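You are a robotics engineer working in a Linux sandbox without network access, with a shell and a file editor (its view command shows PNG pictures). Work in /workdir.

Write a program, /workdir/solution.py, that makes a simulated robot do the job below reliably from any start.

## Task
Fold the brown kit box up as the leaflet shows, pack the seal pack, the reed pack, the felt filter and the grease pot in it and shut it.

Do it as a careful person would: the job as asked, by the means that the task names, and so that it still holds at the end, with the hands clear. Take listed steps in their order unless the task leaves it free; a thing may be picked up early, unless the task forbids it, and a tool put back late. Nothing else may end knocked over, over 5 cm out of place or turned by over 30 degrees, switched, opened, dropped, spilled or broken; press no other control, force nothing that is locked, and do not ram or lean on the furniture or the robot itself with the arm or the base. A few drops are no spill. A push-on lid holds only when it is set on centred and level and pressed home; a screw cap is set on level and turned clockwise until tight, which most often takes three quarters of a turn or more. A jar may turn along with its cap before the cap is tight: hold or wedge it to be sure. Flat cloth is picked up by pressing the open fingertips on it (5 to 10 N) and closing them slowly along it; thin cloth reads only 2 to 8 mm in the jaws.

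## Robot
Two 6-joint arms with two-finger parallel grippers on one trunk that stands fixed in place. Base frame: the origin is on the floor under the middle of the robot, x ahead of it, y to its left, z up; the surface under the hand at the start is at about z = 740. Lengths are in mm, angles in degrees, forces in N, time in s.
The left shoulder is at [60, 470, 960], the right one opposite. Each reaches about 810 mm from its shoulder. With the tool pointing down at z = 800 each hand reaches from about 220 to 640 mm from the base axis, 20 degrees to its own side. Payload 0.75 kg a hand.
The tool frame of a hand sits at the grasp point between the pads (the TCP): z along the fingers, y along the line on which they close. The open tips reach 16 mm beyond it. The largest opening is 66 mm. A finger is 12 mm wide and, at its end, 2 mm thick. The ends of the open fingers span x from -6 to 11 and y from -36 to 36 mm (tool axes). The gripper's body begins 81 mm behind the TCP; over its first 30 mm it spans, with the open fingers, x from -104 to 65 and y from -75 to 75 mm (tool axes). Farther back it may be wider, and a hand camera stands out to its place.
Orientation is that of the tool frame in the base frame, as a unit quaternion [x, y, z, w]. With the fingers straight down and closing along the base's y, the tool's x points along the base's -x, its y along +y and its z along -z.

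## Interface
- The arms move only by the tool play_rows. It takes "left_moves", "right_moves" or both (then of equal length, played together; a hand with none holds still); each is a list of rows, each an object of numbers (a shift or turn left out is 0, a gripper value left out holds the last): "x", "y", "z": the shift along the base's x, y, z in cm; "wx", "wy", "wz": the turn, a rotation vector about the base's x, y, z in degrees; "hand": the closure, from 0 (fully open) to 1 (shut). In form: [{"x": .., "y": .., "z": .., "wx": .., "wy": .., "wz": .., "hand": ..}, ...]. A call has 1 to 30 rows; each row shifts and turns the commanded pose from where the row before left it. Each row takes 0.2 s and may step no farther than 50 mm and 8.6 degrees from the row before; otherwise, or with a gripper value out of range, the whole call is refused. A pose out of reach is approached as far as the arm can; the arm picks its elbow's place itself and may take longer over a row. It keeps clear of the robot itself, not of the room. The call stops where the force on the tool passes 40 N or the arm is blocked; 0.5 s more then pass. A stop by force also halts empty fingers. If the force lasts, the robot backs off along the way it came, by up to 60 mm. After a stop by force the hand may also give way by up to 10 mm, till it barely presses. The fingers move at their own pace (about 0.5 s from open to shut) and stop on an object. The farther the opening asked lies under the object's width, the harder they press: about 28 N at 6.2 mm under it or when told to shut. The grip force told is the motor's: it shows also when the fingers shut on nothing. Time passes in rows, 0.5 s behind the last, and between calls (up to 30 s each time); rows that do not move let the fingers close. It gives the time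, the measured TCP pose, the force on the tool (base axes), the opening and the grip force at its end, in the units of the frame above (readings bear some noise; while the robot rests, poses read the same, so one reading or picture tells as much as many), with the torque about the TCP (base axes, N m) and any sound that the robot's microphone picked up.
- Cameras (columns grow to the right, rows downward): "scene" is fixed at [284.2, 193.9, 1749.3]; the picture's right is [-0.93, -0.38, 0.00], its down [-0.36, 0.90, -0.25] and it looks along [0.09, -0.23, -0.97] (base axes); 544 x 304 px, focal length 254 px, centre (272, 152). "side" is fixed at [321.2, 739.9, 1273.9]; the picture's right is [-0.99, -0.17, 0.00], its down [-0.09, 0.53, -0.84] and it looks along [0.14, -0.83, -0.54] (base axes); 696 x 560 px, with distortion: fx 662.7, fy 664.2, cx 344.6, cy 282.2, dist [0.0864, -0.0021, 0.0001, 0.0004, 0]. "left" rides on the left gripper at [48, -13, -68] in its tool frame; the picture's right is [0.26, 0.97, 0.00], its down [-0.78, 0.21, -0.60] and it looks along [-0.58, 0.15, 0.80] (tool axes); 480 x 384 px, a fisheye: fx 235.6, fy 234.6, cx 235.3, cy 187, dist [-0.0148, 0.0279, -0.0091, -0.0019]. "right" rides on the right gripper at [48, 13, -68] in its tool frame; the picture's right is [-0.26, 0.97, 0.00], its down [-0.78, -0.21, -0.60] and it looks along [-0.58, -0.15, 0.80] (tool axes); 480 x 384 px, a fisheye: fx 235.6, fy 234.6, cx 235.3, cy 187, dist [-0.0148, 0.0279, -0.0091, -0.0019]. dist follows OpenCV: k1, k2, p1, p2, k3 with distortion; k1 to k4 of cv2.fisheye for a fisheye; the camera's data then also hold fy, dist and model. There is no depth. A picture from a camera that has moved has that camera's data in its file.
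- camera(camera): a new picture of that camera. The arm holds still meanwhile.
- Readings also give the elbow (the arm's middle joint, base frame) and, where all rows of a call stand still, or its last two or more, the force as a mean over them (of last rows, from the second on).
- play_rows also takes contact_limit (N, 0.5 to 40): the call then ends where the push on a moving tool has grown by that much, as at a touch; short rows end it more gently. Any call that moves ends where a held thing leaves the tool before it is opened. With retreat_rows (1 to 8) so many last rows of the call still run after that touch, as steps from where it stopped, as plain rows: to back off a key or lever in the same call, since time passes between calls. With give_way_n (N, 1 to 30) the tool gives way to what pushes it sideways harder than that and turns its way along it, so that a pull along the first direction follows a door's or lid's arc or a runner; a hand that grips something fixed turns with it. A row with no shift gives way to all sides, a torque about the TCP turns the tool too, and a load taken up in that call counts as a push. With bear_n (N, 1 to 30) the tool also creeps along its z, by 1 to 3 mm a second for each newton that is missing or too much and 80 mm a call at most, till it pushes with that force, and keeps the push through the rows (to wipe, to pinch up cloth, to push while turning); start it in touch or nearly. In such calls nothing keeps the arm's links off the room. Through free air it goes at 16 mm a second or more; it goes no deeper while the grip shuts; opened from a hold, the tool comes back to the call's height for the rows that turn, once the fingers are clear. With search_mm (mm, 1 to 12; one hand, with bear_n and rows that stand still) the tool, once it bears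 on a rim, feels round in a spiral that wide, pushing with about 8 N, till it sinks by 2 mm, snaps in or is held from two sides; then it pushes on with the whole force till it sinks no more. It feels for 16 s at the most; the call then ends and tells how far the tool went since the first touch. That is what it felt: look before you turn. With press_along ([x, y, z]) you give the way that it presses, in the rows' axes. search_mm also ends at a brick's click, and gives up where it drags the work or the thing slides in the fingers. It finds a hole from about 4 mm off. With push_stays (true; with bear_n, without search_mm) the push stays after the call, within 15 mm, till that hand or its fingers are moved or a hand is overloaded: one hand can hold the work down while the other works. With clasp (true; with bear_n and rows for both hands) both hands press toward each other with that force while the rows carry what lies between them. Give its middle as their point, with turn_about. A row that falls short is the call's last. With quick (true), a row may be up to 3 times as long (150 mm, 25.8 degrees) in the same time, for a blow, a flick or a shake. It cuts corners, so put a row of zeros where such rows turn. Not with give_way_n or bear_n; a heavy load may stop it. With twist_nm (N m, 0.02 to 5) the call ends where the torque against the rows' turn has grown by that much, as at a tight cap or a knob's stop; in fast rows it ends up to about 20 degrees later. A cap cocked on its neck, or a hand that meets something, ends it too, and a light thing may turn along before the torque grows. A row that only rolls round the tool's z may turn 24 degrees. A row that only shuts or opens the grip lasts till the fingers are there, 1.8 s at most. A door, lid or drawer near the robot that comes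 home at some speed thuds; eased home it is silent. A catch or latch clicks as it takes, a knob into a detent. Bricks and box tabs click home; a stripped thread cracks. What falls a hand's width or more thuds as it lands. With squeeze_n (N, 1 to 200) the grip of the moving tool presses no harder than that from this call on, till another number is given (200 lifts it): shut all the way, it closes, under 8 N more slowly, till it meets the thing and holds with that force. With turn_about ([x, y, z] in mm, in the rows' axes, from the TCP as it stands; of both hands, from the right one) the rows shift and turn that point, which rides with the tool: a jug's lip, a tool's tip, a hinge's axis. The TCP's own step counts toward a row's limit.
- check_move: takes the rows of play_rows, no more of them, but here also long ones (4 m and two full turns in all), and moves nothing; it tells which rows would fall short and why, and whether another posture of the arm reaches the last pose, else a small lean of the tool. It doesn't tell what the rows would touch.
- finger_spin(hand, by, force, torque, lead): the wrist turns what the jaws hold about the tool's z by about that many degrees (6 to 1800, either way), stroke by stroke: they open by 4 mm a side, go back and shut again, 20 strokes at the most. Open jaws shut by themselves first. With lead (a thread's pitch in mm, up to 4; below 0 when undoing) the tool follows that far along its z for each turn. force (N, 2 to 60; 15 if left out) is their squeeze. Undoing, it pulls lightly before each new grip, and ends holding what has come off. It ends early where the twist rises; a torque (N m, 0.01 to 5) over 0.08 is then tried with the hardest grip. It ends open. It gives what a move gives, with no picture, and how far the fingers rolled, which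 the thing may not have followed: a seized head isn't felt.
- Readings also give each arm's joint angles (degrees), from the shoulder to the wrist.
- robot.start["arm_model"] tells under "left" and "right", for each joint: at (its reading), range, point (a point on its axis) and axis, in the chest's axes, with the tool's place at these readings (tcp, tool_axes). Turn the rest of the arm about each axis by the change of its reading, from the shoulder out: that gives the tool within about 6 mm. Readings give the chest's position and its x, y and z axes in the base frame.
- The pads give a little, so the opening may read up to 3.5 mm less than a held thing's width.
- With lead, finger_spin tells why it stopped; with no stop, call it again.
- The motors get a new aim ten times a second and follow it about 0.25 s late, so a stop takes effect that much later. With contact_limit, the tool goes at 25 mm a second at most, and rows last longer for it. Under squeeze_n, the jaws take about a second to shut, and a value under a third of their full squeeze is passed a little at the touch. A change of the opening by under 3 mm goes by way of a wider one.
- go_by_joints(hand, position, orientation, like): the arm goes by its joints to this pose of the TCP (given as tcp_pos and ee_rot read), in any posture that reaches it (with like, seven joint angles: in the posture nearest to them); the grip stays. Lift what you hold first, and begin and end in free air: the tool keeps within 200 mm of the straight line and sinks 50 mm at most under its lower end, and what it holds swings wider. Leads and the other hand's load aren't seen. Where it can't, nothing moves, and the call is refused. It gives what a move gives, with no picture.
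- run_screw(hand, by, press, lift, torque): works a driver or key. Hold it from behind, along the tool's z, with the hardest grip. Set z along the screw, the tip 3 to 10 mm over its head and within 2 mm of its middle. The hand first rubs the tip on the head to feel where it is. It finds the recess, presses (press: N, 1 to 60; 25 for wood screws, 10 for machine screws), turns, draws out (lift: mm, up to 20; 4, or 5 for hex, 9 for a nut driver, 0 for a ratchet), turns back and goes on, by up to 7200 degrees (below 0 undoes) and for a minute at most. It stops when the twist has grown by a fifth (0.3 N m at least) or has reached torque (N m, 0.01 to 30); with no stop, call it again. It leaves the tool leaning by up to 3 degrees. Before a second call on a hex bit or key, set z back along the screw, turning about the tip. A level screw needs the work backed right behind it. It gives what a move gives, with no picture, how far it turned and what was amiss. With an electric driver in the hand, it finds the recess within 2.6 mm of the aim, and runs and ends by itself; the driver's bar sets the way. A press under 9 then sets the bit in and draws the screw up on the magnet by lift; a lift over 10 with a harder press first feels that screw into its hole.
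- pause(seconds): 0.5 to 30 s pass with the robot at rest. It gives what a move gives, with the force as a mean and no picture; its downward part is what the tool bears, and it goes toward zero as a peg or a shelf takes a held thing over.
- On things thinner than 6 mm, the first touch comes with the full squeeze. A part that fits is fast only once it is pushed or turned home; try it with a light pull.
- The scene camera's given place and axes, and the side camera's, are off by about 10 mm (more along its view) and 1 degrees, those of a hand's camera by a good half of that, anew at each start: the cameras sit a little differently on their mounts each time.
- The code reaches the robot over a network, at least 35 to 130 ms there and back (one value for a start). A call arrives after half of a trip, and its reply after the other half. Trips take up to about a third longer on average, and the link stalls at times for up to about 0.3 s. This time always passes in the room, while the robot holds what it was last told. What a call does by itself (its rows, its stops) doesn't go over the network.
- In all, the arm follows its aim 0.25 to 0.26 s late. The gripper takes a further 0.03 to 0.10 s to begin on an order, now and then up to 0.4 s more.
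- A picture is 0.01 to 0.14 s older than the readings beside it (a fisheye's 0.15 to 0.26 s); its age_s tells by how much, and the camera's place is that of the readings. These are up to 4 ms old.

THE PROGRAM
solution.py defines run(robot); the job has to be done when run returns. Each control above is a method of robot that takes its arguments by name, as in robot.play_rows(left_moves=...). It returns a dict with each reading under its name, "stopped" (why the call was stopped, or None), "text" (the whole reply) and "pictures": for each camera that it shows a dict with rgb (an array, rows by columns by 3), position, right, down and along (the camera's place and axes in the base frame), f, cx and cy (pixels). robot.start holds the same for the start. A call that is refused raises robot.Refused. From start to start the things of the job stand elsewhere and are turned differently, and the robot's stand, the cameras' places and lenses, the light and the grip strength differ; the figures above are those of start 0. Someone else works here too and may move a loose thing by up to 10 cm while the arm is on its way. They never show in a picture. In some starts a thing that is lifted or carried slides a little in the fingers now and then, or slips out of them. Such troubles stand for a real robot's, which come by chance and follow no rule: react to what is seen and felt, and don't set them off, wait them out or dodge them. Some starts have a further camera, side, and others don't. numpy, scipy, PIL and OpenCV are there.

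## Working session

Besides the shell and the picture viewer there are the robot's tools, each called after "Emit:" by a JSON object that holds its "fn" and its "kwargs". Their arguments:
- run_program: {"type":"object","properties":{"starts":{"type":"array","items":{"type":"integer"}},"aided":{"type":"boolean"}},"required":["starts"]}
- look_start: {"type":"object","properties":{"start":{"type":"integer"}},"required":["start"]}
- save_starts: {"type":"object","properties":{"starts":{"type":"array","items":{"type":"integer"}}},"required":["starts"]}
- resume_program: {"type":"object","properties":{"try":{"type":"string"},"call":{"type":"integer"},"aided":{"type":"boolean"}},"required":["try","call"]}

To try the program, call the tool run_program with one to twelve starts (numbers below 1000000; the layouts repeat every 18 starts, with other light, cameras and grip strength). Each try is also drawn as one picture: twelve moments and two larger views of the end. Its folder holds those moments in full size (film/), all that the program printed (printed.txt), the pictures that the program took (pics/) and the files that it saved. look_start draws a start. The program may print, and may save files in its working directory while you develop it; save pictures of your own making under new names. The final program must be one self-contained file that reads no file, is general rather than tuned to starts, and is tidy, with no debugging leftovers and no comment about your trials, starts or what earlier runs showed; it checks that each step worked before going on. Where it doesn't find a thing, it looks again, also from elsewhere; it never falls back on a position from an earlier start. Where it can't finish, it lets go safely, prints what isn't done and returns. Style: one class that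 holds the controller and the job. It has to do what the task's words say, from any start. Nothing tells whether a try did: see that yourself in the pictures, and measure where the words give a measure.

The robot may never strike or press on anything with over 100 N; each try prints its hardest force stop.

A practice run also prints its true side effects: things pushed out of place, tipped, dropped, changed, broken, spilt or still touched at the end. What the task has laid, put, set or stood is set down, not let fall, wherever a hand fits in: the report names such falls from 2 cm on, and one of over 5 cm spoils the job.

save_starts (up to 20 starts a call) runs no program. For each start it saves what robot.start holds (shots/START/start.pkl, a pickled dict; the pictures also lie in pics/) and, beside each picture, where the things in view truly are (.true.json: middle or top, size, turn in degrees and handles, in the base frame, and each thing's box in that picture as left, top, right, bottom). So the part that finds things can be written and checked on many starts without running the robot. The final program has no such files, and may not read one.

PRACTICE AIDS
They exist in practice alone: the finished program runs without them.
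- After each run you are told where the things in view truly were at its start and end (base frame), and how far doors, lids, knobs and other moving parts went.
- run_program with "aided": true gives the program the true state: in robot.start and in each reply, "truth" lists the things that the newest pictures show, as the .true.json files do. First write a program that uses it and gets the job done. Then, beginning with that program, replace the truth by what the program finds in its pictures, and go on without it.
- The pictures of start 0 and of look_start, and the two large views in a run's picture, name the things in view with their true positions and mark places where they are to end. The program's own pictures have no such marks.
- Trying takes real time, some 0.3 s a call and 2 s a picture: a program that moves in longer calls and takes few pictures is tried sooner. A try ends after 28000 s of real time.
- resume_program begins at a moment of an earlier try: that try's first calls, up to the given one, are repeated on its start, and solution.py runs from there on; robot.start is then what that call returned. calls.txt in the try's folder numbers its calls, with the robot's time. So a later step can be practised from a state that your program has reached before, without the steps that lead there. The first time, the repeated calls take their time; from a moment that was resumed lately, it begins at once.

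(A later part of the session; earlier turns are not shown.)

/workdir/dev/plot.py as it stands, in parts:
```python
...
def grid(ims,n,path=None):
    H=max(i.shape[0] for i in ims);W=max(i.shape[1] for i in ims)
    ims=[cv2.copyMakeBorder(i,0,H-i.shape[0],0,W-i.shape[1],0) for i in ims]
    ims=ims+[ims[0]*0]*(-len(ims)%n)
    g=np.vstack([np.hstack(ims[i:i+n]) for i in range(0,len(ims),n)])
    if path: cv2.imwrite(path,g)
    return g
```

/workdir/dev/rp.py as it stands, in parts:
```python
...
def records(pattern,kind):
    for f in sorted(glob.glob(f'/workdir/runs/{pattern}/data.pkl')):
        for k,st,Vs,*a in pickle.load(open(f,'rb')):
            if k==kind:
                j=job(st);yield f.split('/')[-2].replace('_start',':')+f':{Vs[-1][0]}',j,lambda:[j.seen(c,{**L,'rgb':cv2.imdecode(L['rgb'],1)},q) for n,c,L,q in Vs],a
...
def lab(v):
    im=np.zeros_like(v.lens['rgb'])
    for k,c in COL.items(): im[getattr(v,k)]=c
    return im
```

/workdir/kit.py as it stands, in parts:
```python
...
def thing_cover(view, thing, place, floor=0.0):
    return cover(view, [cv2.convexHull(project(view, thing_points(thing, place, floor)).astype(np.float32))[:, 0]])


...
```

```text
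truly, at the start (base frame, mm): brown kit box middle [435.0, 17.0, 741.0], turned -9.0 degrees; seal pack middle [593.0, 388.0, 750.0], turned 161.0 degrees; brown kit box inside top [436.0, 19.0, 743.0], turned -9.0 degrees; reed pack middle [331.0, 405.0, 749.0], turned 2.0 degrees; felt filter middle [650.0, -237.0, 750.0], turned 83.0 degrees; grease pot middle [589.0, -352.0, 750.0], turned -14.0 degrees; brown kit box left back ear middle [335.0, 141.0, 741.0], turned to 0.0 degrees (shut 90.0, open 0.0); brown kit box left lid wing middle [361.0, 245.0, 741.0], turned to 0.0 degrees (shut 90.0, open 0.0); brown kit box back wall middle [452.0, 124.0, 741.0], turned to -0.0 degrees (shut 90.0, open 0.0); brown kit box lid middle [467.0, 226.0, 741.0], turned to 0.0 degrees (shut 90.0, open 0.0); brown kit box left front ear middle [303.0, -72.0, 741.0], turned to -0.0 degrees (shut 90.0, open 0.0); brown kit box left side middle [319.0, 35.0, 741.0], turned to 0.0 degrees (shut 90.0, open 0.0); brown kit box inner wall middle [410.0, -149.0, 741.0], turned to -0.0 degrees (shut 90.0, open 0.0); brown kit box wall top middle [415.0, -120.0, 741.0], turned to -0.0 degrees (shut 90.0, open 0.0); brown kit box front wall middle [419.0, -90.0, 741.0], turned to -0.0 degrees (shut 90.0, open 0.0); brown kit box lid flap middle [482.0, 323.0, 741.0], turned to 0.0 degrees (shut 90.0, open 0.0)
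truly, at the end (base frame, mm): brown kit box middle [429.0, -43.0, 741.0], turned 3.0 degrees; seal pack middle [593.0, 388.0, 750.0], turned 161.0 degrees; brown kit box inside top [429.0, -42.0, 743.0], turned 3.0 degrees; reed pack middle [331.0, 405.0, 749.0], turned 2.0 degrees; felt filter middle [500.0, -410.0, 750.0], turned 84.0 degrees; grease pot middle [589.0, -352.0, 750.0], turned -14.0 degrees; brown kit box lid flap middle [414.0, 266.0, 742.0], turned to 0.0 degrees (shut 90.0, open 0.0); brown kit box inner wall middle [437.0, -210.0, 749.0], turned to 9.2 degrees (shut 90.0, open 0.0); brown kit box left lid wing middle [311.0, 166.0, 742.0], turned to 0.0 degrees (shut 90.0, open 0.0); brown kit box wall top middle [435.0, -181.0, 742.0], turned to 5.1 degrees (shut 90.0, open 0.0); brown kit box lid middle [418.0, 168.0, 742.0], turned to -0.2 degrees (shut 90.0, open 0.0); brown kit box left front ear middle [368.0, -127.0, 771.0], turned to 85.2 degrees (shut 90.0, open 0.0); brown kit box front wall middle [434.0, -152.0, 742.0], turned to 0.0 degrees (shut 90.0, open 0.0); brown kit box right lid wing middle [526.0, 176.0, 742.0], turned to 0.1 degrees (shut 90.0, open 0.0); brown kit box right front ear middle [496.0, -120.0, 770.0], turned to 86.3 degrees (shut 90.0, open 0.0)
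truly, parts that move: brown kit box left back ear turns from 90 (shut) to 0 (open) degrees: 0 at the start, -39.5 to 0 on the way, -18.9 at the end; brown kit box left lid wing turns from 90 (shut) to 0 (open) degrees: 0 at the start, 0 to 0 on the way, 0 at the end; brown kit box back wall turns from 90 (shut) to 0 (open) degrees: -0 at the start, -0.5 to 0.2 on the way, 0.1 at the end; brown kit box lid turns from 90 (shut) to 0 (open) degrees: 0 at the start, -0.2 to 0.2 on the way, -0.2 at the end; brown kit box left front ear turns from 90 (shut) to 0 (open) degrees: -0 at the start, -39.5 to 143.5 on the way, 85.2 at the end; brown kit box left side turns from 90 (shut) to 0 (open) degrees: 0 at the start, 0 to 149.5 on the way, 84.6 at the end; brown kit box inner wall turns from 90 (shut) to 0 (open) degrees: -0 at the start, -0 to 27 on the way, 9.2 at the end; brown kit box wall top turns from 90 (shut) to 0 (open) degrees: -0 at the start, -0 to 19.1 on the way, 5.1 at the end

start 26: the program ran to its end; ended at 1378 s after 577 calls; force stops 0; side effects: none; picture: runs/052_start26/film.png
truly, at the start (base frame, mm): brown kit box middle [449.0, -10.0, 741.0], turned -5.0 degrees; seal pack middle [693.0, 309.0, 750.0], turned 128.0 degrees; brown kit box inside top [450.0, -9.0, 743.0], turned -5.0 degrees; reed pack middle [278.0, 417.0, 749.0], turned 49.0 degrees; felt filter middle [444.0, -274.0, 750.0], turned 49.0 degrees; grease pot middle [439.0, -389.0, 750.0], turned 123.0 degrees; brown kit box left back ear middle [342.0, 108.0, 741.0], turned to 0.0 degrees (shut 90.0, open 0.0); brown kit box left front ear middle [322.0, -106.0, 741.0], turned to -0.0 degrees (shut 90.0, open 0.0); brown kit box left lid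 wing middle [363.0, 214.0, 741.0], turned to 0.0 degrees (shut 90.0, open 0.0); brown kit box wall top middle [436.0, -148.0, 741.0], turned to -0.0 degrees (shut 90.0, open 0.0); brown kit box inner wall middle [434.0, -177.0, 741.0], turned to -0.0 degrees (shut 90.0, open 0.0); brown kit box front wall middle [439.0, -118.0, 741.0], turned to -0.0 degrees (shut 90.0, open 0.0); brown kit box left side middle [332.0, 1.0, 741.0], turned to 0.0 degrees (shut 90.0, open 0.0); brown kit box back wall middle [460.0, 98.0, 741.0], turned to -0.0 degrees (shut 90.0, open 0.0); brown kit box lid middle [469.0, 200.0, 741.0], turned to 0.0 degrees (shut 90.0, open 0.0); brown kit box right front ear middle [557.0, -128.0, 741.0], turned to -0.0 degrees (shut 90.0, open 0.0)
truly, at the end (base frame, mm): brown kit box middle [433.0, -63.0, 741.0], turned 0.0 degrees; seal pack middle [404.0, -89.0, 753.0], turned -90.0 degrees; brown kit box inside top [433.0, -62.0, 743.0], turned 0.0 degrees; reed pack middle [471.0, -90.0, 752.0], turned 90.0 degrees; felt filter middle [473.0, -24.0, 753.0], turned 137.0 degrees; grease pot middle [411.0, -23.0, 753.0], turned -154.0 degrees; brown kit box wall top middle [433.0, -142.0, 795.0], turned to 88.6 degrees (shut 90.0, open 0.0); brown kit box left front ear middle [371.0, -142.0, 768.0], turned to 89.6 degrees (shut 90.0, open 0.0); brown kit box front wall middle [433.0, -145.0, 768.0], turned to 89.5 degrees (shut 90.0, open 0.0); brown kit box inner wall middle [433.0, -138.0, 769.0], turned to 90.6 degrees (shut 90.0, open 0.0); brown kit box lid flap middle [433.0, -133.0, 773.0], turned to 87.7 degrees (shut 90.0, open 0.0); brown kit box right front ear middle [495.0, -141.0, 768.0], turned to 89.6 degrees (shut 90.0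, open 0.0)
truly, parts that move: brown kit box left back ear turns from 90 (shut) to 0 (open) degrees: 0 at the start, -33.1 to 146.5 on the way, 89.5 at the end; brown kit box left front ear turns from 90 (shut) to 0 (open) degrees: -0 at the start, -33.2 to 143.2 on the way, 89.6 at the end; brown kit box left lid wing turns from 90 (shut) to 0 (open) degrees: 0 at the start, 0 to 150.7 on the way, 89.1 at the end; brown kit box wall top turns from 90 (shut) to 0 (open) degrees: -0 at the start, -0 to 89 on the way, 88.6 at the end; brown kit box inner wall turns from 90 (shut) to 0 (open) degrees: -0 at the start, -0 to 115.5 on the way, 90.6 at the end; brown kit box front wall turns from 90 (shut) to 0 (open) degrees: -0 at the start, -0 to 90.5 on the way, 89.5 at the end; brown kit box left side turns from 90 (shut) to 0 (open) degrees: 0 at the start, 0 to 148 on the way, 89.5 at the end; brown kit box back wall turns from 90 (shut) to 0 (open) degrees: -0 at the start, -0.1 to 90.5 on the way, 87.6 at the end

start 28: the program ran to its end; ended at 1256 s after 531 calls; force stops 0; side effects: none; picture: runs/052_start28/film.png
truly, at the start (base frame, mm): brown kit box middle [428.0, -29.0, 741.0], turned 24.0 degrees; seal pack middle [417.0, 460.0, 750.0], turned 147.0 degrees; brown kit box inside top [428.0, -28.0, 743.0], turned 24.0 degrees; reed pack middle [291.0, 384.0, 749.0], turned -127.0 degrees; felt filter middle [620.0, -365.0, 750.0], turned -68.0 degrees; grease pot middle [550.0, -355.0, 750.0], turned -17.0 degrees; brown kit box lid middle [342.0, 163.0, 741.0], turned to 0.0 degrees (shut 90.0, open 0.0); brown kit box right lid wing middle [439.0, 210.0, 741.0], turned to 0.0 degrees (shut 90.0, open 0.0);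 brown kit box lid flap middle [302.0, 253.0, 741.0], turned to 0.0 degrees (shut 90.0, open 0.0); brown kit box back wall middle [384.0, 69.0, 741.0], turned to -0.0 degrees (shut 90.0, open 0.0); brown kit box left lid wing middle [243.0, 123.0, 741.0], turned to 0.0 degrees (shut 90.0, open 0.0); brown kit box right back ear middle [492.0, 117.0, 741.0], turned to 0.0 degrees (shut 90.0, open 0.0); brown kit box left back ear middle [277.0, 21.0, 741.0], turned to 0.0 degrees (shut 90.0, open 0.0); brown kit box left front ear middle [365.0, -176.0, 741.0], turned to -0.0 degrees (shut 90.0, open 0.0); brown kit box left side middle [321.0, -78.0, 741.0], turned to 0.0 degrees (shut 90.0, open 0.0); brown kit box right side middle [536.0, 19.0, 741.0], turned to 0.0 degrees (shut 90.0, open 0.0)
truly, at the end (base frame, mm): brown kit box middle [443.0, -62.0, 741.0], turned -1.0 degrees; seal pack middle [412.0, -93.0, 753.0], turned -91.0 degrees; brown kit box inside top [443.0, -60.0, 743.0], turned -1.0 degrees; reed pack middle [481.0, -87.0, 752.0], turned -91.0 degrees; felt filter middle [483.0, -22.0, 753.0], turned 15.0 degrees; grease pot middle [422.0, -22.0, 753.0], turned 74.0 degrees; brown kit box wall top middle [443.0, -141.0, 794.0], turned to 91.6 degrees (shut 90.0, open 0.0); brown kit box left front ear middle [380.0, -140.0, 768.0], turned to 89.6 degrees (shut 90.0, open 0.0); brown kit box front wall middle [443.0, -144.0, 768.0], turned to 89.5 degrees (shut 90.0, open 0.0); brown kit box inner wall middle [443.0, -137.0, 768.0], turned to 87.6 degrees (shut 90.0, open 0.0); brown kit box lid flap middle [443.0, -132.0, 773.0], turned to 87.4 degrees (shut 90.0, open 0.0); brown kit box right front ear middle [505.0, -141.0, 768.0], turned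 to 89.6 degrees (shut 90.0, open 0.0)
truly, parts that move: brown kit box lid turns from 90 (shut) to 0 (open) degrees: 0 at the start, -1 to 92.2 on the way, 92.2 at the end; brown kit box right lid wing turns from 90 (shut) to 0 (open) degrees: 0 at the start, 0 to 158.5 on the way, 94.6 at the end; brown kit box lid flap turns from 90 (shut) to 0 (open) degrees: 0 at the start, 0 to 128 on the way, 87.4 at the end; brown kit box back wall turns from 90 (shut) to 0 (open) degrees: -0 at the start, -1.3 to 90.5 on the way, 87.6 at the end; brown kit box left lid wing turns from 90 (shut) to 0 (open) degrees: 0 at the start, 0 to 156.9 on the way, 88.5 at the end; brown kit box right back ear turns from 90 (shut) to 0 (open) degrees: 0 at the start, -63.4 to 143.1 on the way, 89.5 at the end; brown kit box left back ear turns from 90 (shut) to 0 (open) degrees: 0 at the start, -56 to 148.3 on the way, 89.5 at the end; brown kit box left front ear turns from 90 (shut) to 0 (open) degrees: -0 at the start, -56.1 to 144.2 on the way, 89.6 at the end

start 31: the program ran to its end; ended at 1063 s after 567 calls; force stops 0; side effects: none; picture: runs/052_start31/film.png
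truly, at the start (base frame, mm): brown kit box middle [422.0, -21.0, 741.0], turned 10.0 degrees; seal pack middle [563.0, 314.0, 750.0], turned 174.0 degrees; brown kit box inside top [422.0, -19.0, 743.0], turned 10.0 degrees; reed pack middle [351.0, 366.0, 749.0], turned 168.0 degrees; felt filter middle [306.0, -240.0, 750.0], turned -142.0 degrees; grease pot middle [504.0, -272.0, 750.0], turned -160.0 degrees; brown kit box inner wall middle [451.0, -186.0, 741.0], turned to -0.0 degrees (shut 90.0, open 0.0); brown kit box wall top middle [446.0, -157.0, 741.0], turned to -0.0 degrees (shut 90.0, open 0.0); brown kit box front wall middle [441.0, -127.0, 741.0], turned to -0.0 degrees (shut 90.0, open 0.0); brown kit box left lid wing middle [279.0, 172.0, 741.0], turned to 0.0 degrees (shut 90.0, open 0.0); brown kit box lid middle [385.0, 187.0, 741.0], turned to 0.0 degrees (shut 90.0, open 0.0); brown kit box left front ear middle [325.0, -147.0, 741.0], turned to -0.0 degrees (shut 90.0, open 0.0); brown kit box left back ear middle [287.0, 65.0, 741.0], turned to 0.0 degrees (shut 90.0, open 0.0); brown kit box back wall middle [403.0, 86.0, 741.0], turned to -0.0 degrees (shut 90.0, open 0.0); brown kit box lid flap middle [368.0, 284.0, 741.0], turned to 0.0 degrees (shut 90.0, open 0.0); brown kit box right front ear middle [557.0, -106.0, 741.0], turned to -0.0 degrees (shut 90.0, open 0.0)
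truly, at the end (base frame, mm): brown kit box middle [422.0, -21.0, 741.0], turned 10.0 degrees; seal pack middle [563.0, 314.0, 750.0], turned 174.0 degrees; brown kit box inside top [422.0, -19.0, 743.0], turned 10.0 degrees; reed pack middle [351.0, 366.0, 749.0], turned 168.0 degrees; felt filter middle [306.0, -240.0, 750.0], turned -142.0 degrees; grease pot middle [504.0, -272.0, 750.0], turned -160.0 degrees; brown kit box lid flap middle [368.0, 284.0, 741.0], turned to 0.0 degrees (shut 90.0, open 0.0); brown kit box lid middle [385.0, 187.0, 741.0], turned to 0.0 degrees (shut 90.0, open 0.0); brown kit box right lid wing middle [490.0, 209.0, 741.0], turned to 0.0 degrees (shut 90.0, open 0.0); brown kit box left lid wing middle [279.0, 172.0, 741.0], turned to 0.0 degrees (shut 90.0, open 0.0); brown kit box inner wall middle [451.0, -186.0, 741.0], turned to -0.0 degrees (shut 90.0, open 0.0); brown kit box left front ear middle [325.0, -147.0, 741.0], turned to -0.0 degrees (shut 90.0, open 0.0); brown kit box wall top middle [446.0, -157.0, 741.0], turned to -0.0 degrees (shut 90.0, open 0.0); brown kit box front wall middle [441.0, -127.0, 741.0], turned to -0.0 degrees (shut 90.0, open 0.0); brown kit box back wall middle [403.0, 86.0, 741.0], turned to -0.0 degrees (shut 90.0, open 0.0)
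truly, parts that move: brown kit box inner wall turns from 90 (shut) to 0 (open) degrees: -0 at the start, -0 to -0 on the way, -0 at the end; brown kit box wall top turns from 90 (shut) to 0 (open) degrees: -0 at the start, -0 to -0 on the way, -0 at the end; brown kit box front wall turns from 90 (shut) to 0 (open) degrees: -0 at the start, -0 to -0 on the way, -0 at the end; brown kit box left lid wing turns from 90 (shut) to 0 (open) degrees: 0 at the start, 0 to 0 on the way, 0 at the end; brown kit box lid turns from 90 (shut) to 0 (open) degrees: 0 at the start, 0 to 0 on the way, 0 at the end; brown kit box left front ear turns from 90 (shut) to 0 (open) degrees: -0 at the start, -0 to -0 on the way, -0 at the end; brown kit box left back ear turns from 90 (shut) to 0 (open) degrees: 0 at the start, 0 to 0 on the way, 0 at the end; brown kit box back wall turns from 90 (shut) to 0 (open) degrees: -0 at the start, -0 to -0 on the way, -0 at the end

start 32: the program ran to its end; ended at 1121 s after 532 calls; force stops 0; side effects: none; picture: runs/052_start32/film.png
truly, at the start (base frame, mm): brown kit box middle [461.0, -44.0, 741.0], turned 0.0 degrees; seal pack middle [652.0, 192.0, 750.0], turned 137.0 degrees; brown kit box inside top [461.0, -42.0, 743.0], turned 0.0 degrees; reed pack middle [372.0, 323.0, 749.0], turned -170.0 degrees; felt filter middle [490.0, -421.0, 750.0], turned -141.0 degrees; grease pot middle [292.0, -277.0, 750.0], turned -31.0 degrees; brown kit box left back ear middle [343.0, 64.0, 741.0], turned to 0.0 degrees (shut 90.0, open 0.0); brown kit box left lid wing middle [353.0, 171.0, 741.0], turned to 0.0 degrees (shut 90.0, open 0.0); brown kit box left front ear middle [343.0, -151.0, 741.0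], turned to -0.0 degrees (shut 90.0, open 0.0); brown kit box wall top middle [462.0, -182.0, 741.0], turned to -0.0 degrees (shut 90.0, open 0.0); brown kit box inner wall middle [462.0, -211.0, 741.0], turned to -0.0 degrees (shut 90.0, open 0.0); brown kit box front wall middle [461.0, -152.0, 741.0], turned to -0.0 degrees (shut 90.0, open 0.0); brown kit box back wall middle [461.0, 65.0, 741.0], turned to -0.0 degrees (shut 90.0, open 0.0); brown kit box lid middle [461.0, 168.0, 741.0], turned to 0.0 degrees (shut 90.0, open 0.0); brown kit box left side middle [343.0, -44.0, 741.0], turned to 0.0 degrees (shut 90.0, open 0.0); brown kit box lid flap middle [460.0, 266.0, 741.0], turned to 0.0 degrees (shut 90.0, open 0.0)
truly, at the end (base frame, mm): brown kit box middle [419.0, -57.0, 742.0], turned 1.0 degrees; seal pack middle [581.0, 356.0, 750.0], turned 137.0 degrees; brown kit box inside top [419.0, -55.0, 743.0], turned 1.0 degrees; reed pack middle [325.0, 371.0, 749.0], turned -170.0 degrees; felt filter middle [490.0, -421.0, 750.0], turned -141.0 degrees; grease pot middle [326.0, -338.0, 750.0], turned -31.0 degrees; brown kit box lid flap middle [417.0, 253.0, 742.0], turned to 0.0 degrees (shut 90.0, open 0.0); brown kit box inner wall middle [421.0, -224.0, 743.0], turned to -0.4 degrees (shut 90.0, open 0.0); brown kit box wall top middle [421.0, -195.0, 742.0], turned to 2.6 degrees (shut 90.0, open 0.0); brown kit box left lid wing middle [310.0, 157.0, 742.0], turned to 0.0 degrees (shut 90.0, open 0.0); brown kit box left front ear middle [355.0, -139.0, 771.0], turned to 83.9 degrees (shut 90.0, open 0.0); brown kit box lid middle [418.0, 155.0, 742.0], turned to -0.2 degrees (shut 90.0, open 0.0); brown kit box front wall middle [420.0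, -165.0, 742.0], turned to -0.0 degrees (shut 90.0, open 0.0); brown kit box right front ear middle [484.0, -137.0, 770.0], turned to 84.9 degrees (shut 90.0, open 0.0); brown kit box right lid wing middle [525.0, 159.0, 742.0], turned to 0.0 degrees (shut 90.0, open 0.0)
truly, parts that move: brown kit box left back ear turns from 90 (shut) to 0 (open) degrees: 0 at the start, -48.9 to 0 on the way, -24.6 at the end; brown kit box left lid wing turns from 90 (shut) to 0 (open) degrees: 0 at the start, 0 to 0 on the way, 0 at the end; brown kit box left front ear turns from 90 (shut) to 0 (open) degrees: -0 at the start, -49 to 141.6 on the way, 83.9 at the end; brown kit box wall top turns from 90 (shut) to 0 (open) degrees: -0 at the start, -0 to 16.1 on the way, 2.6 at the end; brown kit box inner wall turns from 90 (shut) to 0 (open) degrees: -0 at the start, -0.9 to 14.5 on the way, -0.4 at the end; brown kit box front wall turns from 90 (shut) to 0 (open) degrees: -0 at the start, -0.6 to 6.9 on the way, -0 at the end; brown kit box back wall turns from 90 (shut) to 0 (open) degrees: -0 at the start, -0.4 to 0.2 on the way, 0.1 at the end; brown kit box lid turns from 90 (shut) to 0 (open) degrees: 0 at the start, -0.2 to 0.2 on the way, -0.2 at the end

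start 33: the program ran to its end; ended at 950 s after 539 calls; force stops 0; side effects: none; picture: runs/052_start33/film.png
truly, at the start (base frame, mm): brown kit box middle [470.0, 69.0, 741.0], turned -178.0 degrees; seal pack middle [543.0, 387.0, 750.0], turned -98.0 degrees; brown kit box inside top [470.0, 68.0, 743.0], turned -178.0 degrees; reed pack middle [656.0, 502.0, 749.0], turned -177.0 degrees; felt filter middle [705.0, -195.0, 750.0], turned 151.0 degrees; grease pot middle [441.0, -320.0, 750.0], turned -157.0 degrees; brown kit box right front ear middle [348.0, 173.0, 741.0], turned to -0.0 degrees (shut 90.0, open 0.0); brown kit box wall top middle [465.0, 208.0, 741.0], turned to -0.0 degrees (shut 90.0, open 0.0); brown kit box front wall middle [466.0, 178.0, 741.0], turned to -0.0 degrees (shut 90.0, open 0.0); brown kit box inner wall middle [464.0, 237.0, 741.0], turned to -0.0 degrees (shut 90.0, open 0.0); brown kit box right side middle [351.0, 66.0, 741.0], turned to 0.0 degrees (shut 90.0, open 0.0); brown kit box right back ear middle [355.0, -42.0, 741.0], turned to 0.0 degrees (shut 90.0, open 0.0); brown kit box right lid wing middle [369.0, -148.0, 741.0], turned to 0.0 degrees (shut 90.0, open 0.0); brown kit box left front ear middle [584.0, 181.0, 741.0], turned to -0.0 degrees (shut 90.0, open 0.0); brown kit box left side middle [588.0, 73.0, 741.0], turned to 0.0 degrees (shut 90.0, open 0.0); brown kit box back wall middle [473.0, -39.0, 741.0], turned to -0.0 degrees (shut 90.0, open 0.0)
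truly, at the end (base frame, mm): brown kit box middle [470.0, 69.0, 741.0], turned -178.0 degrees; seal pack middle [543.0, 387.0, 750.0], turned -98.0 degrees; brown kit box inside top [470.0, 68.0, 743.0], turned -178.0 degrees; reed pack middle [656.0, 502.0, 749.0], turned -177.0 degrees; felt filter middle [705.0, -195.0, 750.0], turned 151.0 degrees; grease pot middle [441.0, -320.0, 750.0], turned -157.0 degrees; brown kit box inner wall middle [464.0, 237.0, 741.0], turned to -0.0 degrees (shut 90.0, open 0.0); brown kit box lid flap middle [479.0, -240.0, 741.0], turned to 0.0 degrees (shut 90.0, open 0.0); brown kit box wall top middle [465.0, 208.0, 741.0], turned to -0.0 degrees (shut 90.0, open 0.0); brown kit box right front ear middle [348.0, 173.0, 741.0], turned to -0.0 degrees (shut 90.0, open 0.0); brown kit box front wall middle [466.0, 178.0, 741.0], turned to -0.0 degrees (shut 90.0, open 0.0); brown kit box right lid wing middle [369.0, -148.0, 741.0], turned to 0.0 degrees (shut 90.0, open 0.0); brown kit box lid middle [476.0, -142.0, 741.0], turned to 0.0 degrees (shut 90.0, open 0.0); brown kit box left front ear middle [584.0, 181.0, 741.0], turned to -0.0 degrees (shut 90.0, open 0.0)
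truly, parts that move: brown kit box right front ear turns from 90 (shut) to 0 (open) degrees: -0 at the start, -0 to -0 on the way, -0 at the end; brown kit box wall top turns from 90 (shut) to 0 (open) degrees: -0 at the start, -0 to -0 on the way, -0 at the end; brown kit box front wall turns from 90 (shut) to 0 (open) degrees: -0 at the start, -0 to -0 on the way, -0 at the end; brown kit box inner wall turns from 90 (shut) to 0 (open) degrees: -0 at the start, -0 to -0 on the way, -0 at the end; brown kit box right side turns from 90 (shut) to 0 (open) degrees: 0 at the start, 0 to 0 on the way, 0 at the end; brown kit box right back ear turns from 90 (shut) to 0 (open) degrees: 0 at the start, 0 to 0 on the way, 0 at the end; brown kit box right lid wing turns from 90 (shut) to 0 (open) degrees: 0 at the start, 0 to 0 on the way, 0 at the end; brown kit box left front ear turns from 90 (shut) to 0 (open) degrees: -0 at the start, -0 to -0 on the way, -0 at the end

start 35: the program ran to its end; ended at 1383 s after 608 calls; force stops 0; side effects: none; picture: runs/052_start35/film.png
truly, at the start (base frame, mm): brown kit box middle [489.0, 47.0, 741.0], turned -12.0 degrees; seal pack middle [544.0, 427.0, 750.0], turned -100.0 degrees; brown kit box inside top [490.0, 49.0, 743.0], turned -12.0 degrees; reed pack middle [349.0, 318.0, 749.0], turned -174.0 degrees; felt filter middle [566.0, -299.0, 750.0], turned -101.0 degrees; grease pot middle [319.0, -215.0, 750.0], turned -9.0 degrees; brown kit box left front ear middle [351.0, -33.0, 741.0], turned to -0.0 degrees (shut 90.0, open 0.0); brown kit box inner wall middle [454.0, -117.0, 741.0], turned to -0.0 degrees (shut 90.0, open 0.0); brown kit box wall top middle [460.0, -88.0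, 741.0], turned to -0.0 degrees (shut 90.0, open 0.0); brown kit box front wall middle [467.0, -59.0, 741.0], turned to -0.0 degrees (shut 90.0, open 0.0); brown kit box left side middle [374.0, 72.0, 741.0], turned to 0.0 degrees (shut 90.0, open 0.0); brown kit box left back ear middle [396.0, 177.0, 741.0], turned to 0.0 degrees (shut 90.0, open 0.0); brown kit box left lid wing middle [429.0, 280.0, 741.0], turned to 0.0 degrees (shut 90.0, open 0.0); brown kit box right front ear middle [582.0, -82.0, 741.0], turned to -0.0 degrees (shut 90.0, open 0.0); brown kit box lid middle [533.0, 254.0, 741.0], turned to 0.0 degrees (shut 90.0, open 0.0); brown kit box back wall middle [512.0, 153.0, 741.0], turned to -0.0 degrees (shut 90.0, open 0.0)
truly, at the end (base frame, mm): brown kit box middle [437.0, -69.0, 741.0], turned -1.0 degrees; seal pack middle [407.0, -103.0, 753.0], turned -93.0 degrees; brown kit box inside top [437.0, -67.0, 743.0], turned -1.0 degrees; reed pack middle [476.0, -97.0, 752.0], turned -92.0 degrees; felt filter middle [480.0, -31.0, 753.0], turned -20.0 degrees; grease pot middle [417.0, -31.0, 753.0], turned 89.0 degrees; brown kit box wall top middle [436.0, -147.0, 794.0], turned to 93.1 degrees (shut 90.0, open 0.0); brown kit box left front ear middle [373.0, -146.0, 768.0], turned to 89.6 degrees (shut 90.0, open 0.0); brown kit box front wall middle [436.0, -150.0, 768.0], turned to 89.5 degrees (shut 90.0, open 0.0); brown kit box inner wall middle [436.0, -143.0, 768.0], turned to 86.1 degrees (shut 90.0, open 0.0); brown kit box lid flap middle [436.0, -139.0, 773.0], turned to 87.5 degrees (shut 90.0, open 0.0); brown kit box right front ear middle [498.0, -148.0, 768.0], turned to 89.6 degrees (shut 90.0, open 0.0)
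truly, parts that move: brown kit box left front ear turns from 90 (shut) to 0 (open) degrees: -0 at the start, -31.8 to 139.3 on the way, 89.6 at the end; brown kit box inner wall turns from 90 (shut) to 0 (open) degrees: -0 at the start, -0.1 to 110.6 on the way, 86.1 at the end; brown kit box wall top turns from 90 (shut) to 0 (open) degrees: -0 at the start, -0 to 97.5 on the way, 93.1 at the end; brown kit box front wall turns from 90 (shut) to 0 (open) degrees: -0 at the start, -0.6 to 90.5 on the way, 89.5 at the end; brown kit box left side turns from 90 (shut) to 0 (open) degrees: 0 at the start, 0 to 147.7 on the way, 89.6 at the end; brown kit box left back ear turns from 90 (shut) to 0 (open) degrees: 0 at the start, -31.7 to 147 on the way, 89.5 at the end; brown kit box left lid wing turns from 90 (shut) to 0 (open) degrees: 0 at the start, 0 to 152.5 on the way, 88.6 at the end; brown kit box right front ear turns from 90 (shut) to 0 (open) degrees: -0 at the start, -63.5 to 147.1 on the way, 89.6 at the end

start 21: the program ran to its end; ended at 1278 s after 551 calls; force stops 0; side effects: none; picture: runs/052_start21/film.png
truly, at the start (base frame, mm): brown kit box middle [424.0, -60.0, 741.0], turned 18.0 degrees; seal pack middle [586.0, 332.0, 750.0], turned 160.0 degrees; brown kit box inside top [424.0, -58.0, 743.0], turned 18.0 degrees; reed pack middle [347.0, 329.0, 749.0], turned 14.0 degrees; felt filter middle [335.0, -308.0, 750.0], turned 102.0 degrees; grease pot middle [501.0, -331.0, 750.0], turned -69.0 degrees; brown kit box left front ear middle [345.0, -199.0, 741.0], turned to -0.0 degrees (shut 90.0, open 0.0); brown kit box front wall middle [457.0, -163.0, 741.0], turned to -0.0 degrees (shut 90.0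, open 0.0); brown kit box wall top middle [467.0, -191.0, 741.0], turned to -0.0 degrees (shut 90.0, open 0.0); brown kit box inner wall middle [476.0, -219.0, 741.0], turned to -0.0 degrees (shut 90.0, open 0.0); brown kit box left side middle [312.0, -96.0, 741.0], turned to 0.0 degrees (shut 90.0, open 0.0); brown kit box lid middle [359.0, 141.0, 741.0], turned to -0.0 degrees (shut 90.0, open 0.0); brown kit box left lid wing middle [256.0, 111.0, 741.0], turned to 0.0 degrees (shut 90.0, open 0.0); brown kit box lid flap middle [329.0, 235.0, 741.0], turned to 0.0 degrees (shut 90.0, open 0.0); brown kit box back wall middle [391.0, 43.0, 741.0], turned to -0.0 degrees (shut 90.0, open 0.0); brown kit box right lid wing middle [460.0, 177.0, 741.0], turned to 0.0 degrees (shut 90.0, open 0.0)
truly, at the end (base frame, mm): brown kit box middle [429.0, -69.0, 741.0], turned -2.0 degrees; seal pack middle [400.0, -93.0, 753.0], turned -92.0 degrees; brown kit box inside top [429.0, -67.0, 743.0], turned -2.0 degrees; reed pack middle [468.0, -95.0, 752.0], turned 88.0 degrees; felt filter middle [473.0, -28.0, 753.0], turned -161.0 degrees; grease pot middle [409.0, -28.0, 753.0], turned 7.0 degrees; brown kit box wall top middle [427.0, -147.0, 794.0], turned to 92.5 degrees (shut 90.0, open 0.0); brown kit box left front ear middle [364.0, -145.0, 768.0], turned to 89.6 degrees (shut 90.0, open 0.0); brown kit box front wall middle [426.0, -151.0, 768.0], turned to 89.5 degrees (shut 90.0, open 0.0); brown kit box inner wall middle [427.0, -144.0, 768.0], turned to 86.7 degrees (shut 90.0, open 0.0); brown kit box lid flap middle [427.0, -139.0, 770.0], turned to 86.6 degrees (shut 90.0, open 0.0); brown kit box right front ear middle [489.0, -149.0, 768.0],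 turned to 89.6 degrees (shut 90.0, open 0.0)
truly, parts that move: brown kit box left front ear turns from 90 (shut) to 0 (open) degrees: -0 at the start, -49.8 to 144.7 on the way, 89.6 at the end; brown kit box front wall turns from 90 (shut) to 0 (open) degrees: -0 at the start, -0.4 to 90.5 on the way, 89.5 at the end; brown kit box wall top turns from 90 (shut) to 0 (open) degrees: -0 at the start, -0 to 97.9 on the way, 92.5 at the end; brown kit box inner wall turns from 90 (shut) to 0 (open) degrees: -0 at the start, -0 to 110.1 on the way, 86.7 at the end; brown kit box left side turns from 90 (shut) to 0 (open) degrees: 0 at the start, 0 to 152.2 on the way, 89.6 at the end; brown kit box lid turns from 90 (shut) to 0 (open) degrees: -0 at the start, -0.8 to 93.1 on the way, 93.1 at the end; brown kit box left lid wing turns from 90 (shut) to 0 (open) degrees: 0 at the start, 0 to 154.8 on the way, 88.4 at the end; brown kit box lid flap turns from 90 (shut) to 0 (open) degrees: 0 at the start, 0 to 125.8 on the way, 86.6 at the end

start 29: the program ran to its end; ended at 945 s after 420 calls; force stops 1, the hardest at 40 N; side effects: none; picture: runs/052_start29/film.png
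truly, at the start (base frame, mm): brown kit box middle [434.0, -36.0, 741.0], turned -4.0 degrees; seal pack middle [582.0, 464.0, 750.0], turned 66.0 degrees; brown kit box inside top [434.0, -34.0, 743.0], turned -4.0 degrees; reed pack middle [444.0, 372.0, 749.0], turned -78.0 degrees; felt filter middle [494.0, -325.0, 750.0], turned -32.0 degrees; grease pot middle [707.0, -245.0, 750.0], turned -163.0 degrees; brown kit box left front ear middle [308.0, -134.0, 741.0], turned to -0.0 degrees (shut 90.0, open 0.0); brown kit box left side middle [316.0, -27.0, 741.0], turned to 0.0 degrees (shut 90.0, open 0.0); brown kit box front wall middle [425.0, -144.0, 741.0], turned to -0.0 degrees (shut 90.0, open 0.0); brown kit box wall top middle [423.0, -174.0, 741.0], turned to -0.0 degrees (shut 90.0, open 0.0); brown kit box inner wall middle [421.0, -203.0, 741.0], turned to -0.0 degrees (shut 90.0, open 0.0); brown kit box left lid wing middle [343.0, 186.0, 741.0], turned to 0.0 degrees (shut 90.0, open 0.0); brown kit box left back ear middle [324.0, 81.0, 741.0], turned to 0.0 degrees (shut 90.0, open 0.0); brown kit box right front ear middle [543.0, -152.0, 741.0], turned to -0.0 degrees (shut 90.0, open 0.0); brown kit box back wall middle [442.0, 72.0, 741.0], turned to -0.0 degrees (shut 90.0, open 0.0); brown kit box right side middle [551.0, -45.0, 741.0], turned to 0.0 degrees (shut 90.0, open 0.0)
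truly, at the end (base frame, mm): brown kit box middle [451.0, -35.0, 741.0], turned 0.0 degrees; seal pack middle [582.0, 464.0, 750.0], turned 66.0 degrees; brown kit box inside top [451.0, -33.0, 743.0], turned 0.0 degrees; reed pack middle [477.0, 464.0, 749.0], turned -78.0 degrees; felt filter middle [494.0, -325.0, 750.0], turned -32.0 degrees; grease pot middle [588.0, -376.0, 750.0], turned -133.0 degrees; brown kit box lid flap middle [453.0, 275.0, 741.0], turned to 0.0 degrees (shut 90.0, open 0.0); brown kit box left lid wing middle [345.0, 181.0, 742.0], turned to 0.0 degrees (shut 90.0, open 0.0); brown kit box inner wall middle [450.0, -146.0, 812.0], turned to 9.9 degrees (shut 90.0, open 0.0); brown kit box wall top middle [450.0, -153.0, 783.0], turned to 48.5 degrees (shut 90.0, open 0.0); brown kit box lid middle [453.0, 176.0, 742.0], turned to -0.0 degrees (shut 90.0, open 0.0); brown kit box left front ear middle [386.0, -115.0, 770.0], turned to 85.6 degrees (shut 90.0, open 0.0); brown kit box front wall middle [450.0, -135.0, 761.0], turned to 46.4 degrees (shut 90.0, open 0.0); brown kit box right lid wing middle [560.0, 179.0, 742.0], turned to 0.0 degrees (shut 90.0, open 0.0); brown kit box right front ear middle [514.0, -116.0, 769.0], turned to 85.7 degrees (shut 90.0, open 0.0)
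truly, parts that move: brown kit box left front ear turns from 90 (shut) to 0 (open) degrees: -0 at the start, -52.3 to 143.5 on the way, 85.6 at the end; brown kit box left side turns from 90 (shut) to 0 (open) degrees: 0 at the start, 0 to 152.9 on the way, 85.1 at the end; brown kit box front wall turns from 90 (shut) to 0 (open) degrees: -0 at the start, -0 to 84.9 on the way, 46.4 at the end; brown kit box wall top turns from 90 (shut) to 0 (open) degrees: -0 at the start, -0 to 87.6 on the way, 48.5 at the end; brown kit box inner wall turns from 90 (shut) to 0 (open) degrees: -0 at the start, -0.5 to 25.5 on the way, 9.9 at the end; brown kit box left lid wing turns from 90 (shut) to 0 (open) degrees: 0 at the start, 0 to 0.1 on the way, 0 at the end; brown kit box left back ear turns from 90 (shut) to 0 (open) degrees: 0 at the start, -52.2 to 0.2 on the way, -26.8 at the end; brown kit box right front ear turns from 90 (shut) to 0 (open) degrees: -0 at the start, -64.8 to 143.7 on the way, 85.7 at the end
```

```bash
cd /workdir; for s in 31 33; do echo == $s; ./S 052 $s '^@' 170| head -12; done; for s in 20 23 29 24 32; do echo == $s; ./S 052 $s 'PRINT|@  at|jump|\*\*' 170 | head -14; done
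```

```text
== 31
@0 #0 0s find the flat box
@ cal [423.1 -16.4 10.6] [1.1 4.6 0.6]
@1 #70 124s make room on the bench
@ at make_room:1208 search:1077 # 135
@ PRINT Trying to make room on the bench: the reed pack is not to be seen
@ box [423 -17 11] [1.3 4.4 0.7]
@1 #140 266s make room on the bench
@ at make_room:1208 search:1077 # 206
@ PRINT Trying to make room on the bench: the reed pack is not to be seen
@ box [423 -17 11] [1.3 4.2 0.7]
@1 #211 398s make room on the bench
@ at make_room:1208 search:1077 # 277
== 33
@0 #0 0s find the flat box
@ cal [476.5 76.9 2.5] [6.5 7.9 0.5]
@1 #70 121s make room on the bench
@ at make_room:1208 search:1077 # 131
@ PRINT Trying to make room on the bench: the reed pack is not to be seen
@ box [477 77 3] [6.9 8 0.5]
@1 #136 246s make room on the bench
@ at make_room:1208 search:1077 # 198
@ PRINT Trying to make room on the bench: the reed pack is not to be seen
@ box [476 77 2] [6.3 7.8 0.5]
@1 #203 363s make room on the bench
@ at make_room:1208 search:1077 # 265
== 20
 > jump 87 look_for:1068 reed pack [538 430 -24 9 0] [554 476 -24 9 0]
 > jump 96 look_for:1068 felt filter [ 304 -209 -97 10 0] [ 388 -196 -91 10 0]
 > jump 114 look_for:1068 felt filter [ 388 -196 -91 10 0] [ 349 -335 -92 10 0]
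 > jump 131 look_for:1068 grease pot [ 460 -230 149 10 0] [ 529 -319 149 10 0]
 > jump 166 look_at_box:749 brown kit box [421 136 16 1 0] [440 -12 3 2 0]
 > jump 179 look_at_box:749 brown kit box [440 -12 3 2 0] [447 -48 0 2 0]
 ** ['FORCE left
@ at fold_front:929 roll_front:970 go:567 move:564 play:549 # 262
@ PRINT Trying to roll the front wall in: a move was stopped: FORCE left
@ at fold_front:928 raise_front:946 prise:864 # 297
@ PRINT Trying to roll the front wall in: the fingertip slips off the inner wall
@ at fold_front:928 raise_front:946 prise:864 # 328
@ PRINT Trying to roll the front wall in: the fingertip slips off the inner wall
@ at fold_front:928 raise_front:946 prise:864 # 361
== 23
 > jump 88 look_for:1068 reed pack [360 333 130 9 0] [332 371 130 9 0]
 > jump 108 look_for:1068 grease pot [ 436 -301 111 10 0] [ 344 -335 110 10 0]
 ** ['FORCE left
@ at fold_side:899 fold_up:870 prise:859 go:567 move:564 play:549 # 119
@ PRINT Trying to fold up one side: a move was stopped: FORCE left
 > jump 162 look_at_box:749 brown kit box [407 -27 -22 1 0] [446 -50 -1 2 0]
@ at fold_front:928 raise_front:946 prise:864 # 243
@ PRINT Trying to roll the front wall in: the fingertip slips off the inner wall
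@ at fold_front:930 check_fold:785 # 293
@ PRINT Trying to roll the front wall in: the front wall stands at -0 degrees
 ** ['FORCE right
@ at fold_front:929 roll_front:967 go:567 move:564 play:549 # 317
@ PRINT Trying to roll the front wall in: a move was stopped: FORCE right
@ at fold_front:928 raise_front:946 prise:864 # 352
== 29
 > jump 88 look_for:1068 reed pack [444 372 -78 9 0] [477 464 -78 9 0]
 > jump 108 look_for:1068 grease pot [ 707 -245 -163 10 0] [ 588 -376 -133 10 0]
 ** ['FORCE right
@ at fold_front:929 roll_front:965 go:567 move:564 play:549 # 216
@ PRINT Trying to roll the front wall in: a move was stopped: FORCE right
@ at fold_front:928 raise_front:946 prise:864 # 251
@ PRINT Trying to roll the front wall in: the fingertip slips off the inner wall
@ at fold_front:928 raise_front:946 prise:864 # 282
@ PRINT Trying to roll the front wall in: the fingertip slips off the inner wall
@ at fold_front:928 raise_front:946 prise:864 # 313
@ PRINT Trying to roll the front wall in: the fingertip slips off the inner wall
@ at fold_front:928 raise_front:946 prise:864 # 344
@ PRINT Trying to roll the front wall in: the fingertip slips off the inner wall
@ at fold_front:928 raise_front:946 prise:864 # 375
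== 24
@ at make_room:1213 pick:1126 go:567 move:564 play:529 # 75
@ PRINT Trying to make room on the bench: the right arm cannot reach
@ at make_room:1213 pick:1139 # 119
@ PRINT Trying to make room on the bench: the felt filter does not keep its place
 > jump 150 look_for:1068 felt filter [ 650 -237 83 10 0] [ 500 -410 84 10 0]
 > jump 183 look_at_box:749 brown kit box [439 14 -10 1 0] [410 -55 0 2 0]
 > jump 218 look_at_box:749 brown kit box [408 -55 -1 1 0] [426 -53 0 1 0]
 ** ['FORCE right
@ at fold_front:928 raise_front:948 go:567 move:564 play:549 # 268
@ PRINT Trying to roll the front wall in: a move was stopped: FORCE right
@ at fold_front:928 raise_front:946 prise:864 # 303
@ PRINT Trying to roll the front wall in: the fingertip slips off the inner wall
@ at fold_front:928 raise_front:946 prise:864 # 336
@ PRINT Trying to roll the front wall in: the fingertip slips off the inner wall
== 32
 > jump 88 look_for:1068 seal pack [652 192 137 10 0] [581 356 137 10 0]
 > jump 105 look_for:1068 reed pack [ 372 323 -170 9 0] [ 325 371 -170 9 0]
 > jump 125 look_for:1068 grease pot [ 292 -277 -31 10 0] [ 326 -338 -31 10 0]
 > jump 158 look_at_box:749 brown kit box [464 -44 0 1 0] [416 -57 0 2 0]
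@ at fold_front:930 check_fold:785 # 258
@ PRINT Trying to roll the front wall in: the front wall stands at 0 degrees
@ at fold_front:930 check_fold:785 # 302
@ PRINT Trying to roll the front wall in: the front wall stands at -0 degrees
@ at fold_front:930 check_fold:785 # 350
@ PRINT Trying to roll the front wall in: the front wall stands at -0 degrees
@ at fold_front:930 check_fold:785 # 394
@ PRINT Trying to roll the front wall in: the front wall stands at 0 degrees
@ at fold_front:930 check_fold:785 # 438
@ PRINT Trying to roll the front wall in: the front wall stands at 1 degrees
```

```bash
cd /workdir; for s in 19 26 28 35 21; do echo == $s; ./S 052 $s 'PRINT|@  at|NONE|!!|slid' 170 | head -24; done
```

```text
== 19
 slid 1
 slid 0
 slid -1
 slid -4
@ PRINT The box is folded, packed and shut.
== 26
 slid -3
 slid -5
 slid -5
 slid -1
@ PRINT The box is folded, packed and shut.
== 28
 slid -5
 slid 1
 slid -4
 slid -1
@ PRINT The box is folded, packed and shut.
== 35
@ at fold_front:930 check_fold:785 # 257
@ PRINT Trying to roll the front wall in: the front wall stands at -1 degrees
 slid -3
 slid -1
 slid -2
 slid -1
@ PRINT The box is folded, packed and shut.
== 21
 slid 0
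 slid 1
 slid -1
 slid 1
@ PRINT The box is folded, packed and shut.
```

```bash
cd /workdir; cat dev/rp.py; cat /tmp/r2.py; cat dev/pic.py; ./S 052 31 'thing' | head -30 | cut -c1-100; ./S 052 33 'thing' | head -8
```

```text
"""Replay of recorded views."""
import sys,json,glob; sys.path[:0]=['/workdir','/workdir/dev']
from aid import *; from pic import pics; from plot import grid
def job(state):
    j=KitBoxJob.__new__(KitBoxJob); j.__dict__.update(copy.deepcopy(state)); return j
def at_call(run,start,n):
    S=pickle.load(open(f'/workdir/runs/{run}_start{start}/snaps.pkl','rb'));j=job(S[max(k for k in S if k<n)]);f=pics(run,start)[n];c=f.split('_')[-1][:-4]
    L=json.load(open(f[:-3]+'json'));L['rgb']=cv2.imread(f)[...,::-1].copy();return j,j.seen(c,L,j.joints(c) if c in HANDS else None)
def records(pattern,kind):
    for f in sorted(glob.glob(f'/workdir/runs/{pattern}/data.pkl')):
        for k,st,Vs,*a in pickle.load(open(f,'rb')):
            if k==kind:
                j=job(st);yield f.split('/')[-2].replace('_start',':')+f':{Vs[-1][0]}',j,lambda:[j.seen(c,{**L,'rgb':cv2.imdecode(L['rgb'],1)},q) for n,c,L,q in Vs],a
COL={'bench':(60,90,60),'card':(90,140,190),'white':(255,255,255),'blue':(255,0,0),'green':(0,255,0),'red':(0,0,255)}
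def lab(v):
    im=np.zeros_like(v.lens['rgb'])
    for k,c in COL.items(): im[getattr(v,k)]=c
    return im
import sys; sys.path[:0]=['/workdir/dev']
from rp import *
E={};ims=[]
for tag,j,views,(name,) in records(sys.argv[1],'note'):
    v=views();ok=j.note(name,v);t=j.tp.get(name)
    if not ok: print(tag,name,'NONE',t); ims+=[v[0].lens['rgb'][...,::-1],lab(v[0])]; continue
    d=(j.places[name]-t[:3]+90)%180-90
    if is_round(THINGS[name]): d[2]=0
    E.setdefault((tag.rsplit(':',1)[0],name[:4]),[]).append(d)
for k,d in E.items():
    if np.abs(d).max()>10 or np.abs(d)[:,2].max()>3: print(*k,*np.array(d))
print(sum(map(len,E.values())))
if ims: grid([cv2.resize(i,(260,208)) for i in ims[:18]],6,'/workdir/tmp/a.png')
"""pic.py run start width call [call...]: the pictures taken at (or just after) these calls"""
import sys,glob; sys.path[:0]=['/workdir/dev']
from plot import *
def pics(run,start):
    d=f'/workdir/runs/{run}_start{start}';C=[int(l.split()[0]) for l in open(d+'/calls.txt') if 'camera' in l]
    F=[f for f in sorted(glob.glob(d+'/pics/*.png')) if '/000_' not in f];return dict(zip(C[::-1],F[::-1]))
if __name__=='__main__':
    run,start,W=sys.argv[1:4];W=int(W);ims=[]
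    for c in sys.argv[4:]:
        if ':' in c: start,c=c.split(':')
        P=pics(run,start);n=min(k for k in P if k>=int(c));im=cv2.imread(P[n]);im=cv2.resize(im,(W,int(W*im.shape[0]/im.shape[1])),interpolation=cv2.INTER_AREA if W<im.shape[1] else cv2.INTER_CUBIC)
        cv2.putText(im,f'{start}:{n} '+P[n].split('/')[-1][:-4],(3,14),0,.5,(0,255,255));ims.append(im)
    grid(ims,min(len(ims),1600//W),'/workdir/tmp/a.png')
 thing 70 seal pack [561 320.5 173 ] [-2 6.5 -1 ] [10 0]
 thing 70 reed pack NONE [9 0]
 thing 70 felt filter [ 308 -238 18] [ 2 2 -20] [10 0]
 thing 70 grease pot [ 508 -268 -5] [ 4 4 -25] [10 0]
 thing 73 reed pack NONE [9 0]
 thing 76 reed pack NONE [9 0]
 thing 80 reed pack NONE [9 0]
 thing 83 reed pack NONE [9 0]
 thing 87 reed pack NONE [9 0]
 thing 91 reed pack NONE [9 0]
 thing 95 reed pack NONE [9 0]
 thing 98 reed pack NONE [9 0]
 thing 102 reed pack NONE [9 0]
 thing 105 reed pack NONE [9 0]
 thing 109 reed pack NONE [9 0]
 thing 113 reed pack NONE [9 0]
 thing 117 reed pack NONE [9 0]
 thing 120 reed pack NONE [9 0]
 thing 124 reed pack NONE [9 0]
 thing 127 reed pack NONE [9 0]
 thing 131 reed pack NONE [9 0]
 thing 135 reed pack NONE [9 0]
 thing 144 reed pack NONE [9 0]
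 thing 147 reed pack NONE [9 0]
 thing 151 reed pack NONE [9 0]
 thing 154 reed pack NONE [9 0]
 thing 158 reed pack NONE [9 0]
 thing 162 reed pack NONE [9 0]
 thing 166 reed pack NONE [9 0]
 thing 169 reed pack NONE [9 0]
 thing 70 seal pack [546 395.5 82 ] [3 8.5 0 ] [10 0]
 thing 70 reed pack NONE [9 0]
 thing 70 felt filter [ 717 -185 52] [12 10 81] [10 0]
 thing 70 grease pot [ 453 -314 34] [12 6 11] [10 0]
 thing 73 reed pack NONE [9 0]
 thing 76 reed pack NONE [9 0]
 thing 79 reed pack NONE [9 0]
 thing 83 reed pack NONE [9 0]
```

```bash
cd /workdir; cat > /tmp/a1.py <<'E'
import sys; sys.path[:0]=['/workdir/dev']
from rp import *
ims=[]
for s in (31,33):
    k=0
    for tag,j,views,(name,) in records(f'052_start{s}','note'):
        v=views()[0];t=j.tp[name];m=thing_cover(v,THINGS[name],t[:3])
        if m.sum()>900 and k<3:
            k+=1;ims+=[v.lens['rgb'][...,::-1],lab(v)]
            sm=cv2.GaussianBlur(v.lens['rgb'].astype(np.float32),(0,0),.8)+4;ti=np.log(sm[...,[0,2]]/sm[...,[1]])
            print(tag,m.sum(),np.percentile(ti[m],[10,30,50],axis=0).T*100,np.median(sm[m],0),np.median(sm[v.bench],0))
        if k==3: break
grid([cv2.resize(i,(400,320)) for i in ims],4,'/workdir/tmp/a.png')
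E
python3 /tmp/a1.py
```

```text
052:31:83 1020 [[-77.7 -60.2 -37.2]
 [-64.7 -52.2 -32.6]] [53.8 90.  55.9] [63.9 92.8 68.7]
052:31:102 1352 [[-68.7 -42.9 -13.9]
 [-58.2 -38.6 -22.6]] [114.8 121.2 102.8] [62.2 88.9 66.4]
052:31:124 1425 [[-56.7 -39.3  -6.9]
 [-50.8 -36.8 -17.1]] [130.6 134.1 115.2] [64.5 92.4 69.1]
052:33:101 944 [[-86.1 -70.4 -50.5]
 [-47.3 -37.6 -21.3]] [ 58.9 108.1  80.2] [ 81.2 132.  110.2]
052:33:121 1364 [[-77.5 -54.5 -46. ]
 [-42.9 -26.2 -17.4]] [ 70.1 138.2  95.3] [ 78.  127.5 106. ]
052:33:168 949 [[-87.1 -70.9 -50.2]
 [-47.8 -37.  -21.4]] [ 54.9 101.9  75. ] [ 74.  121.  100.8]
```

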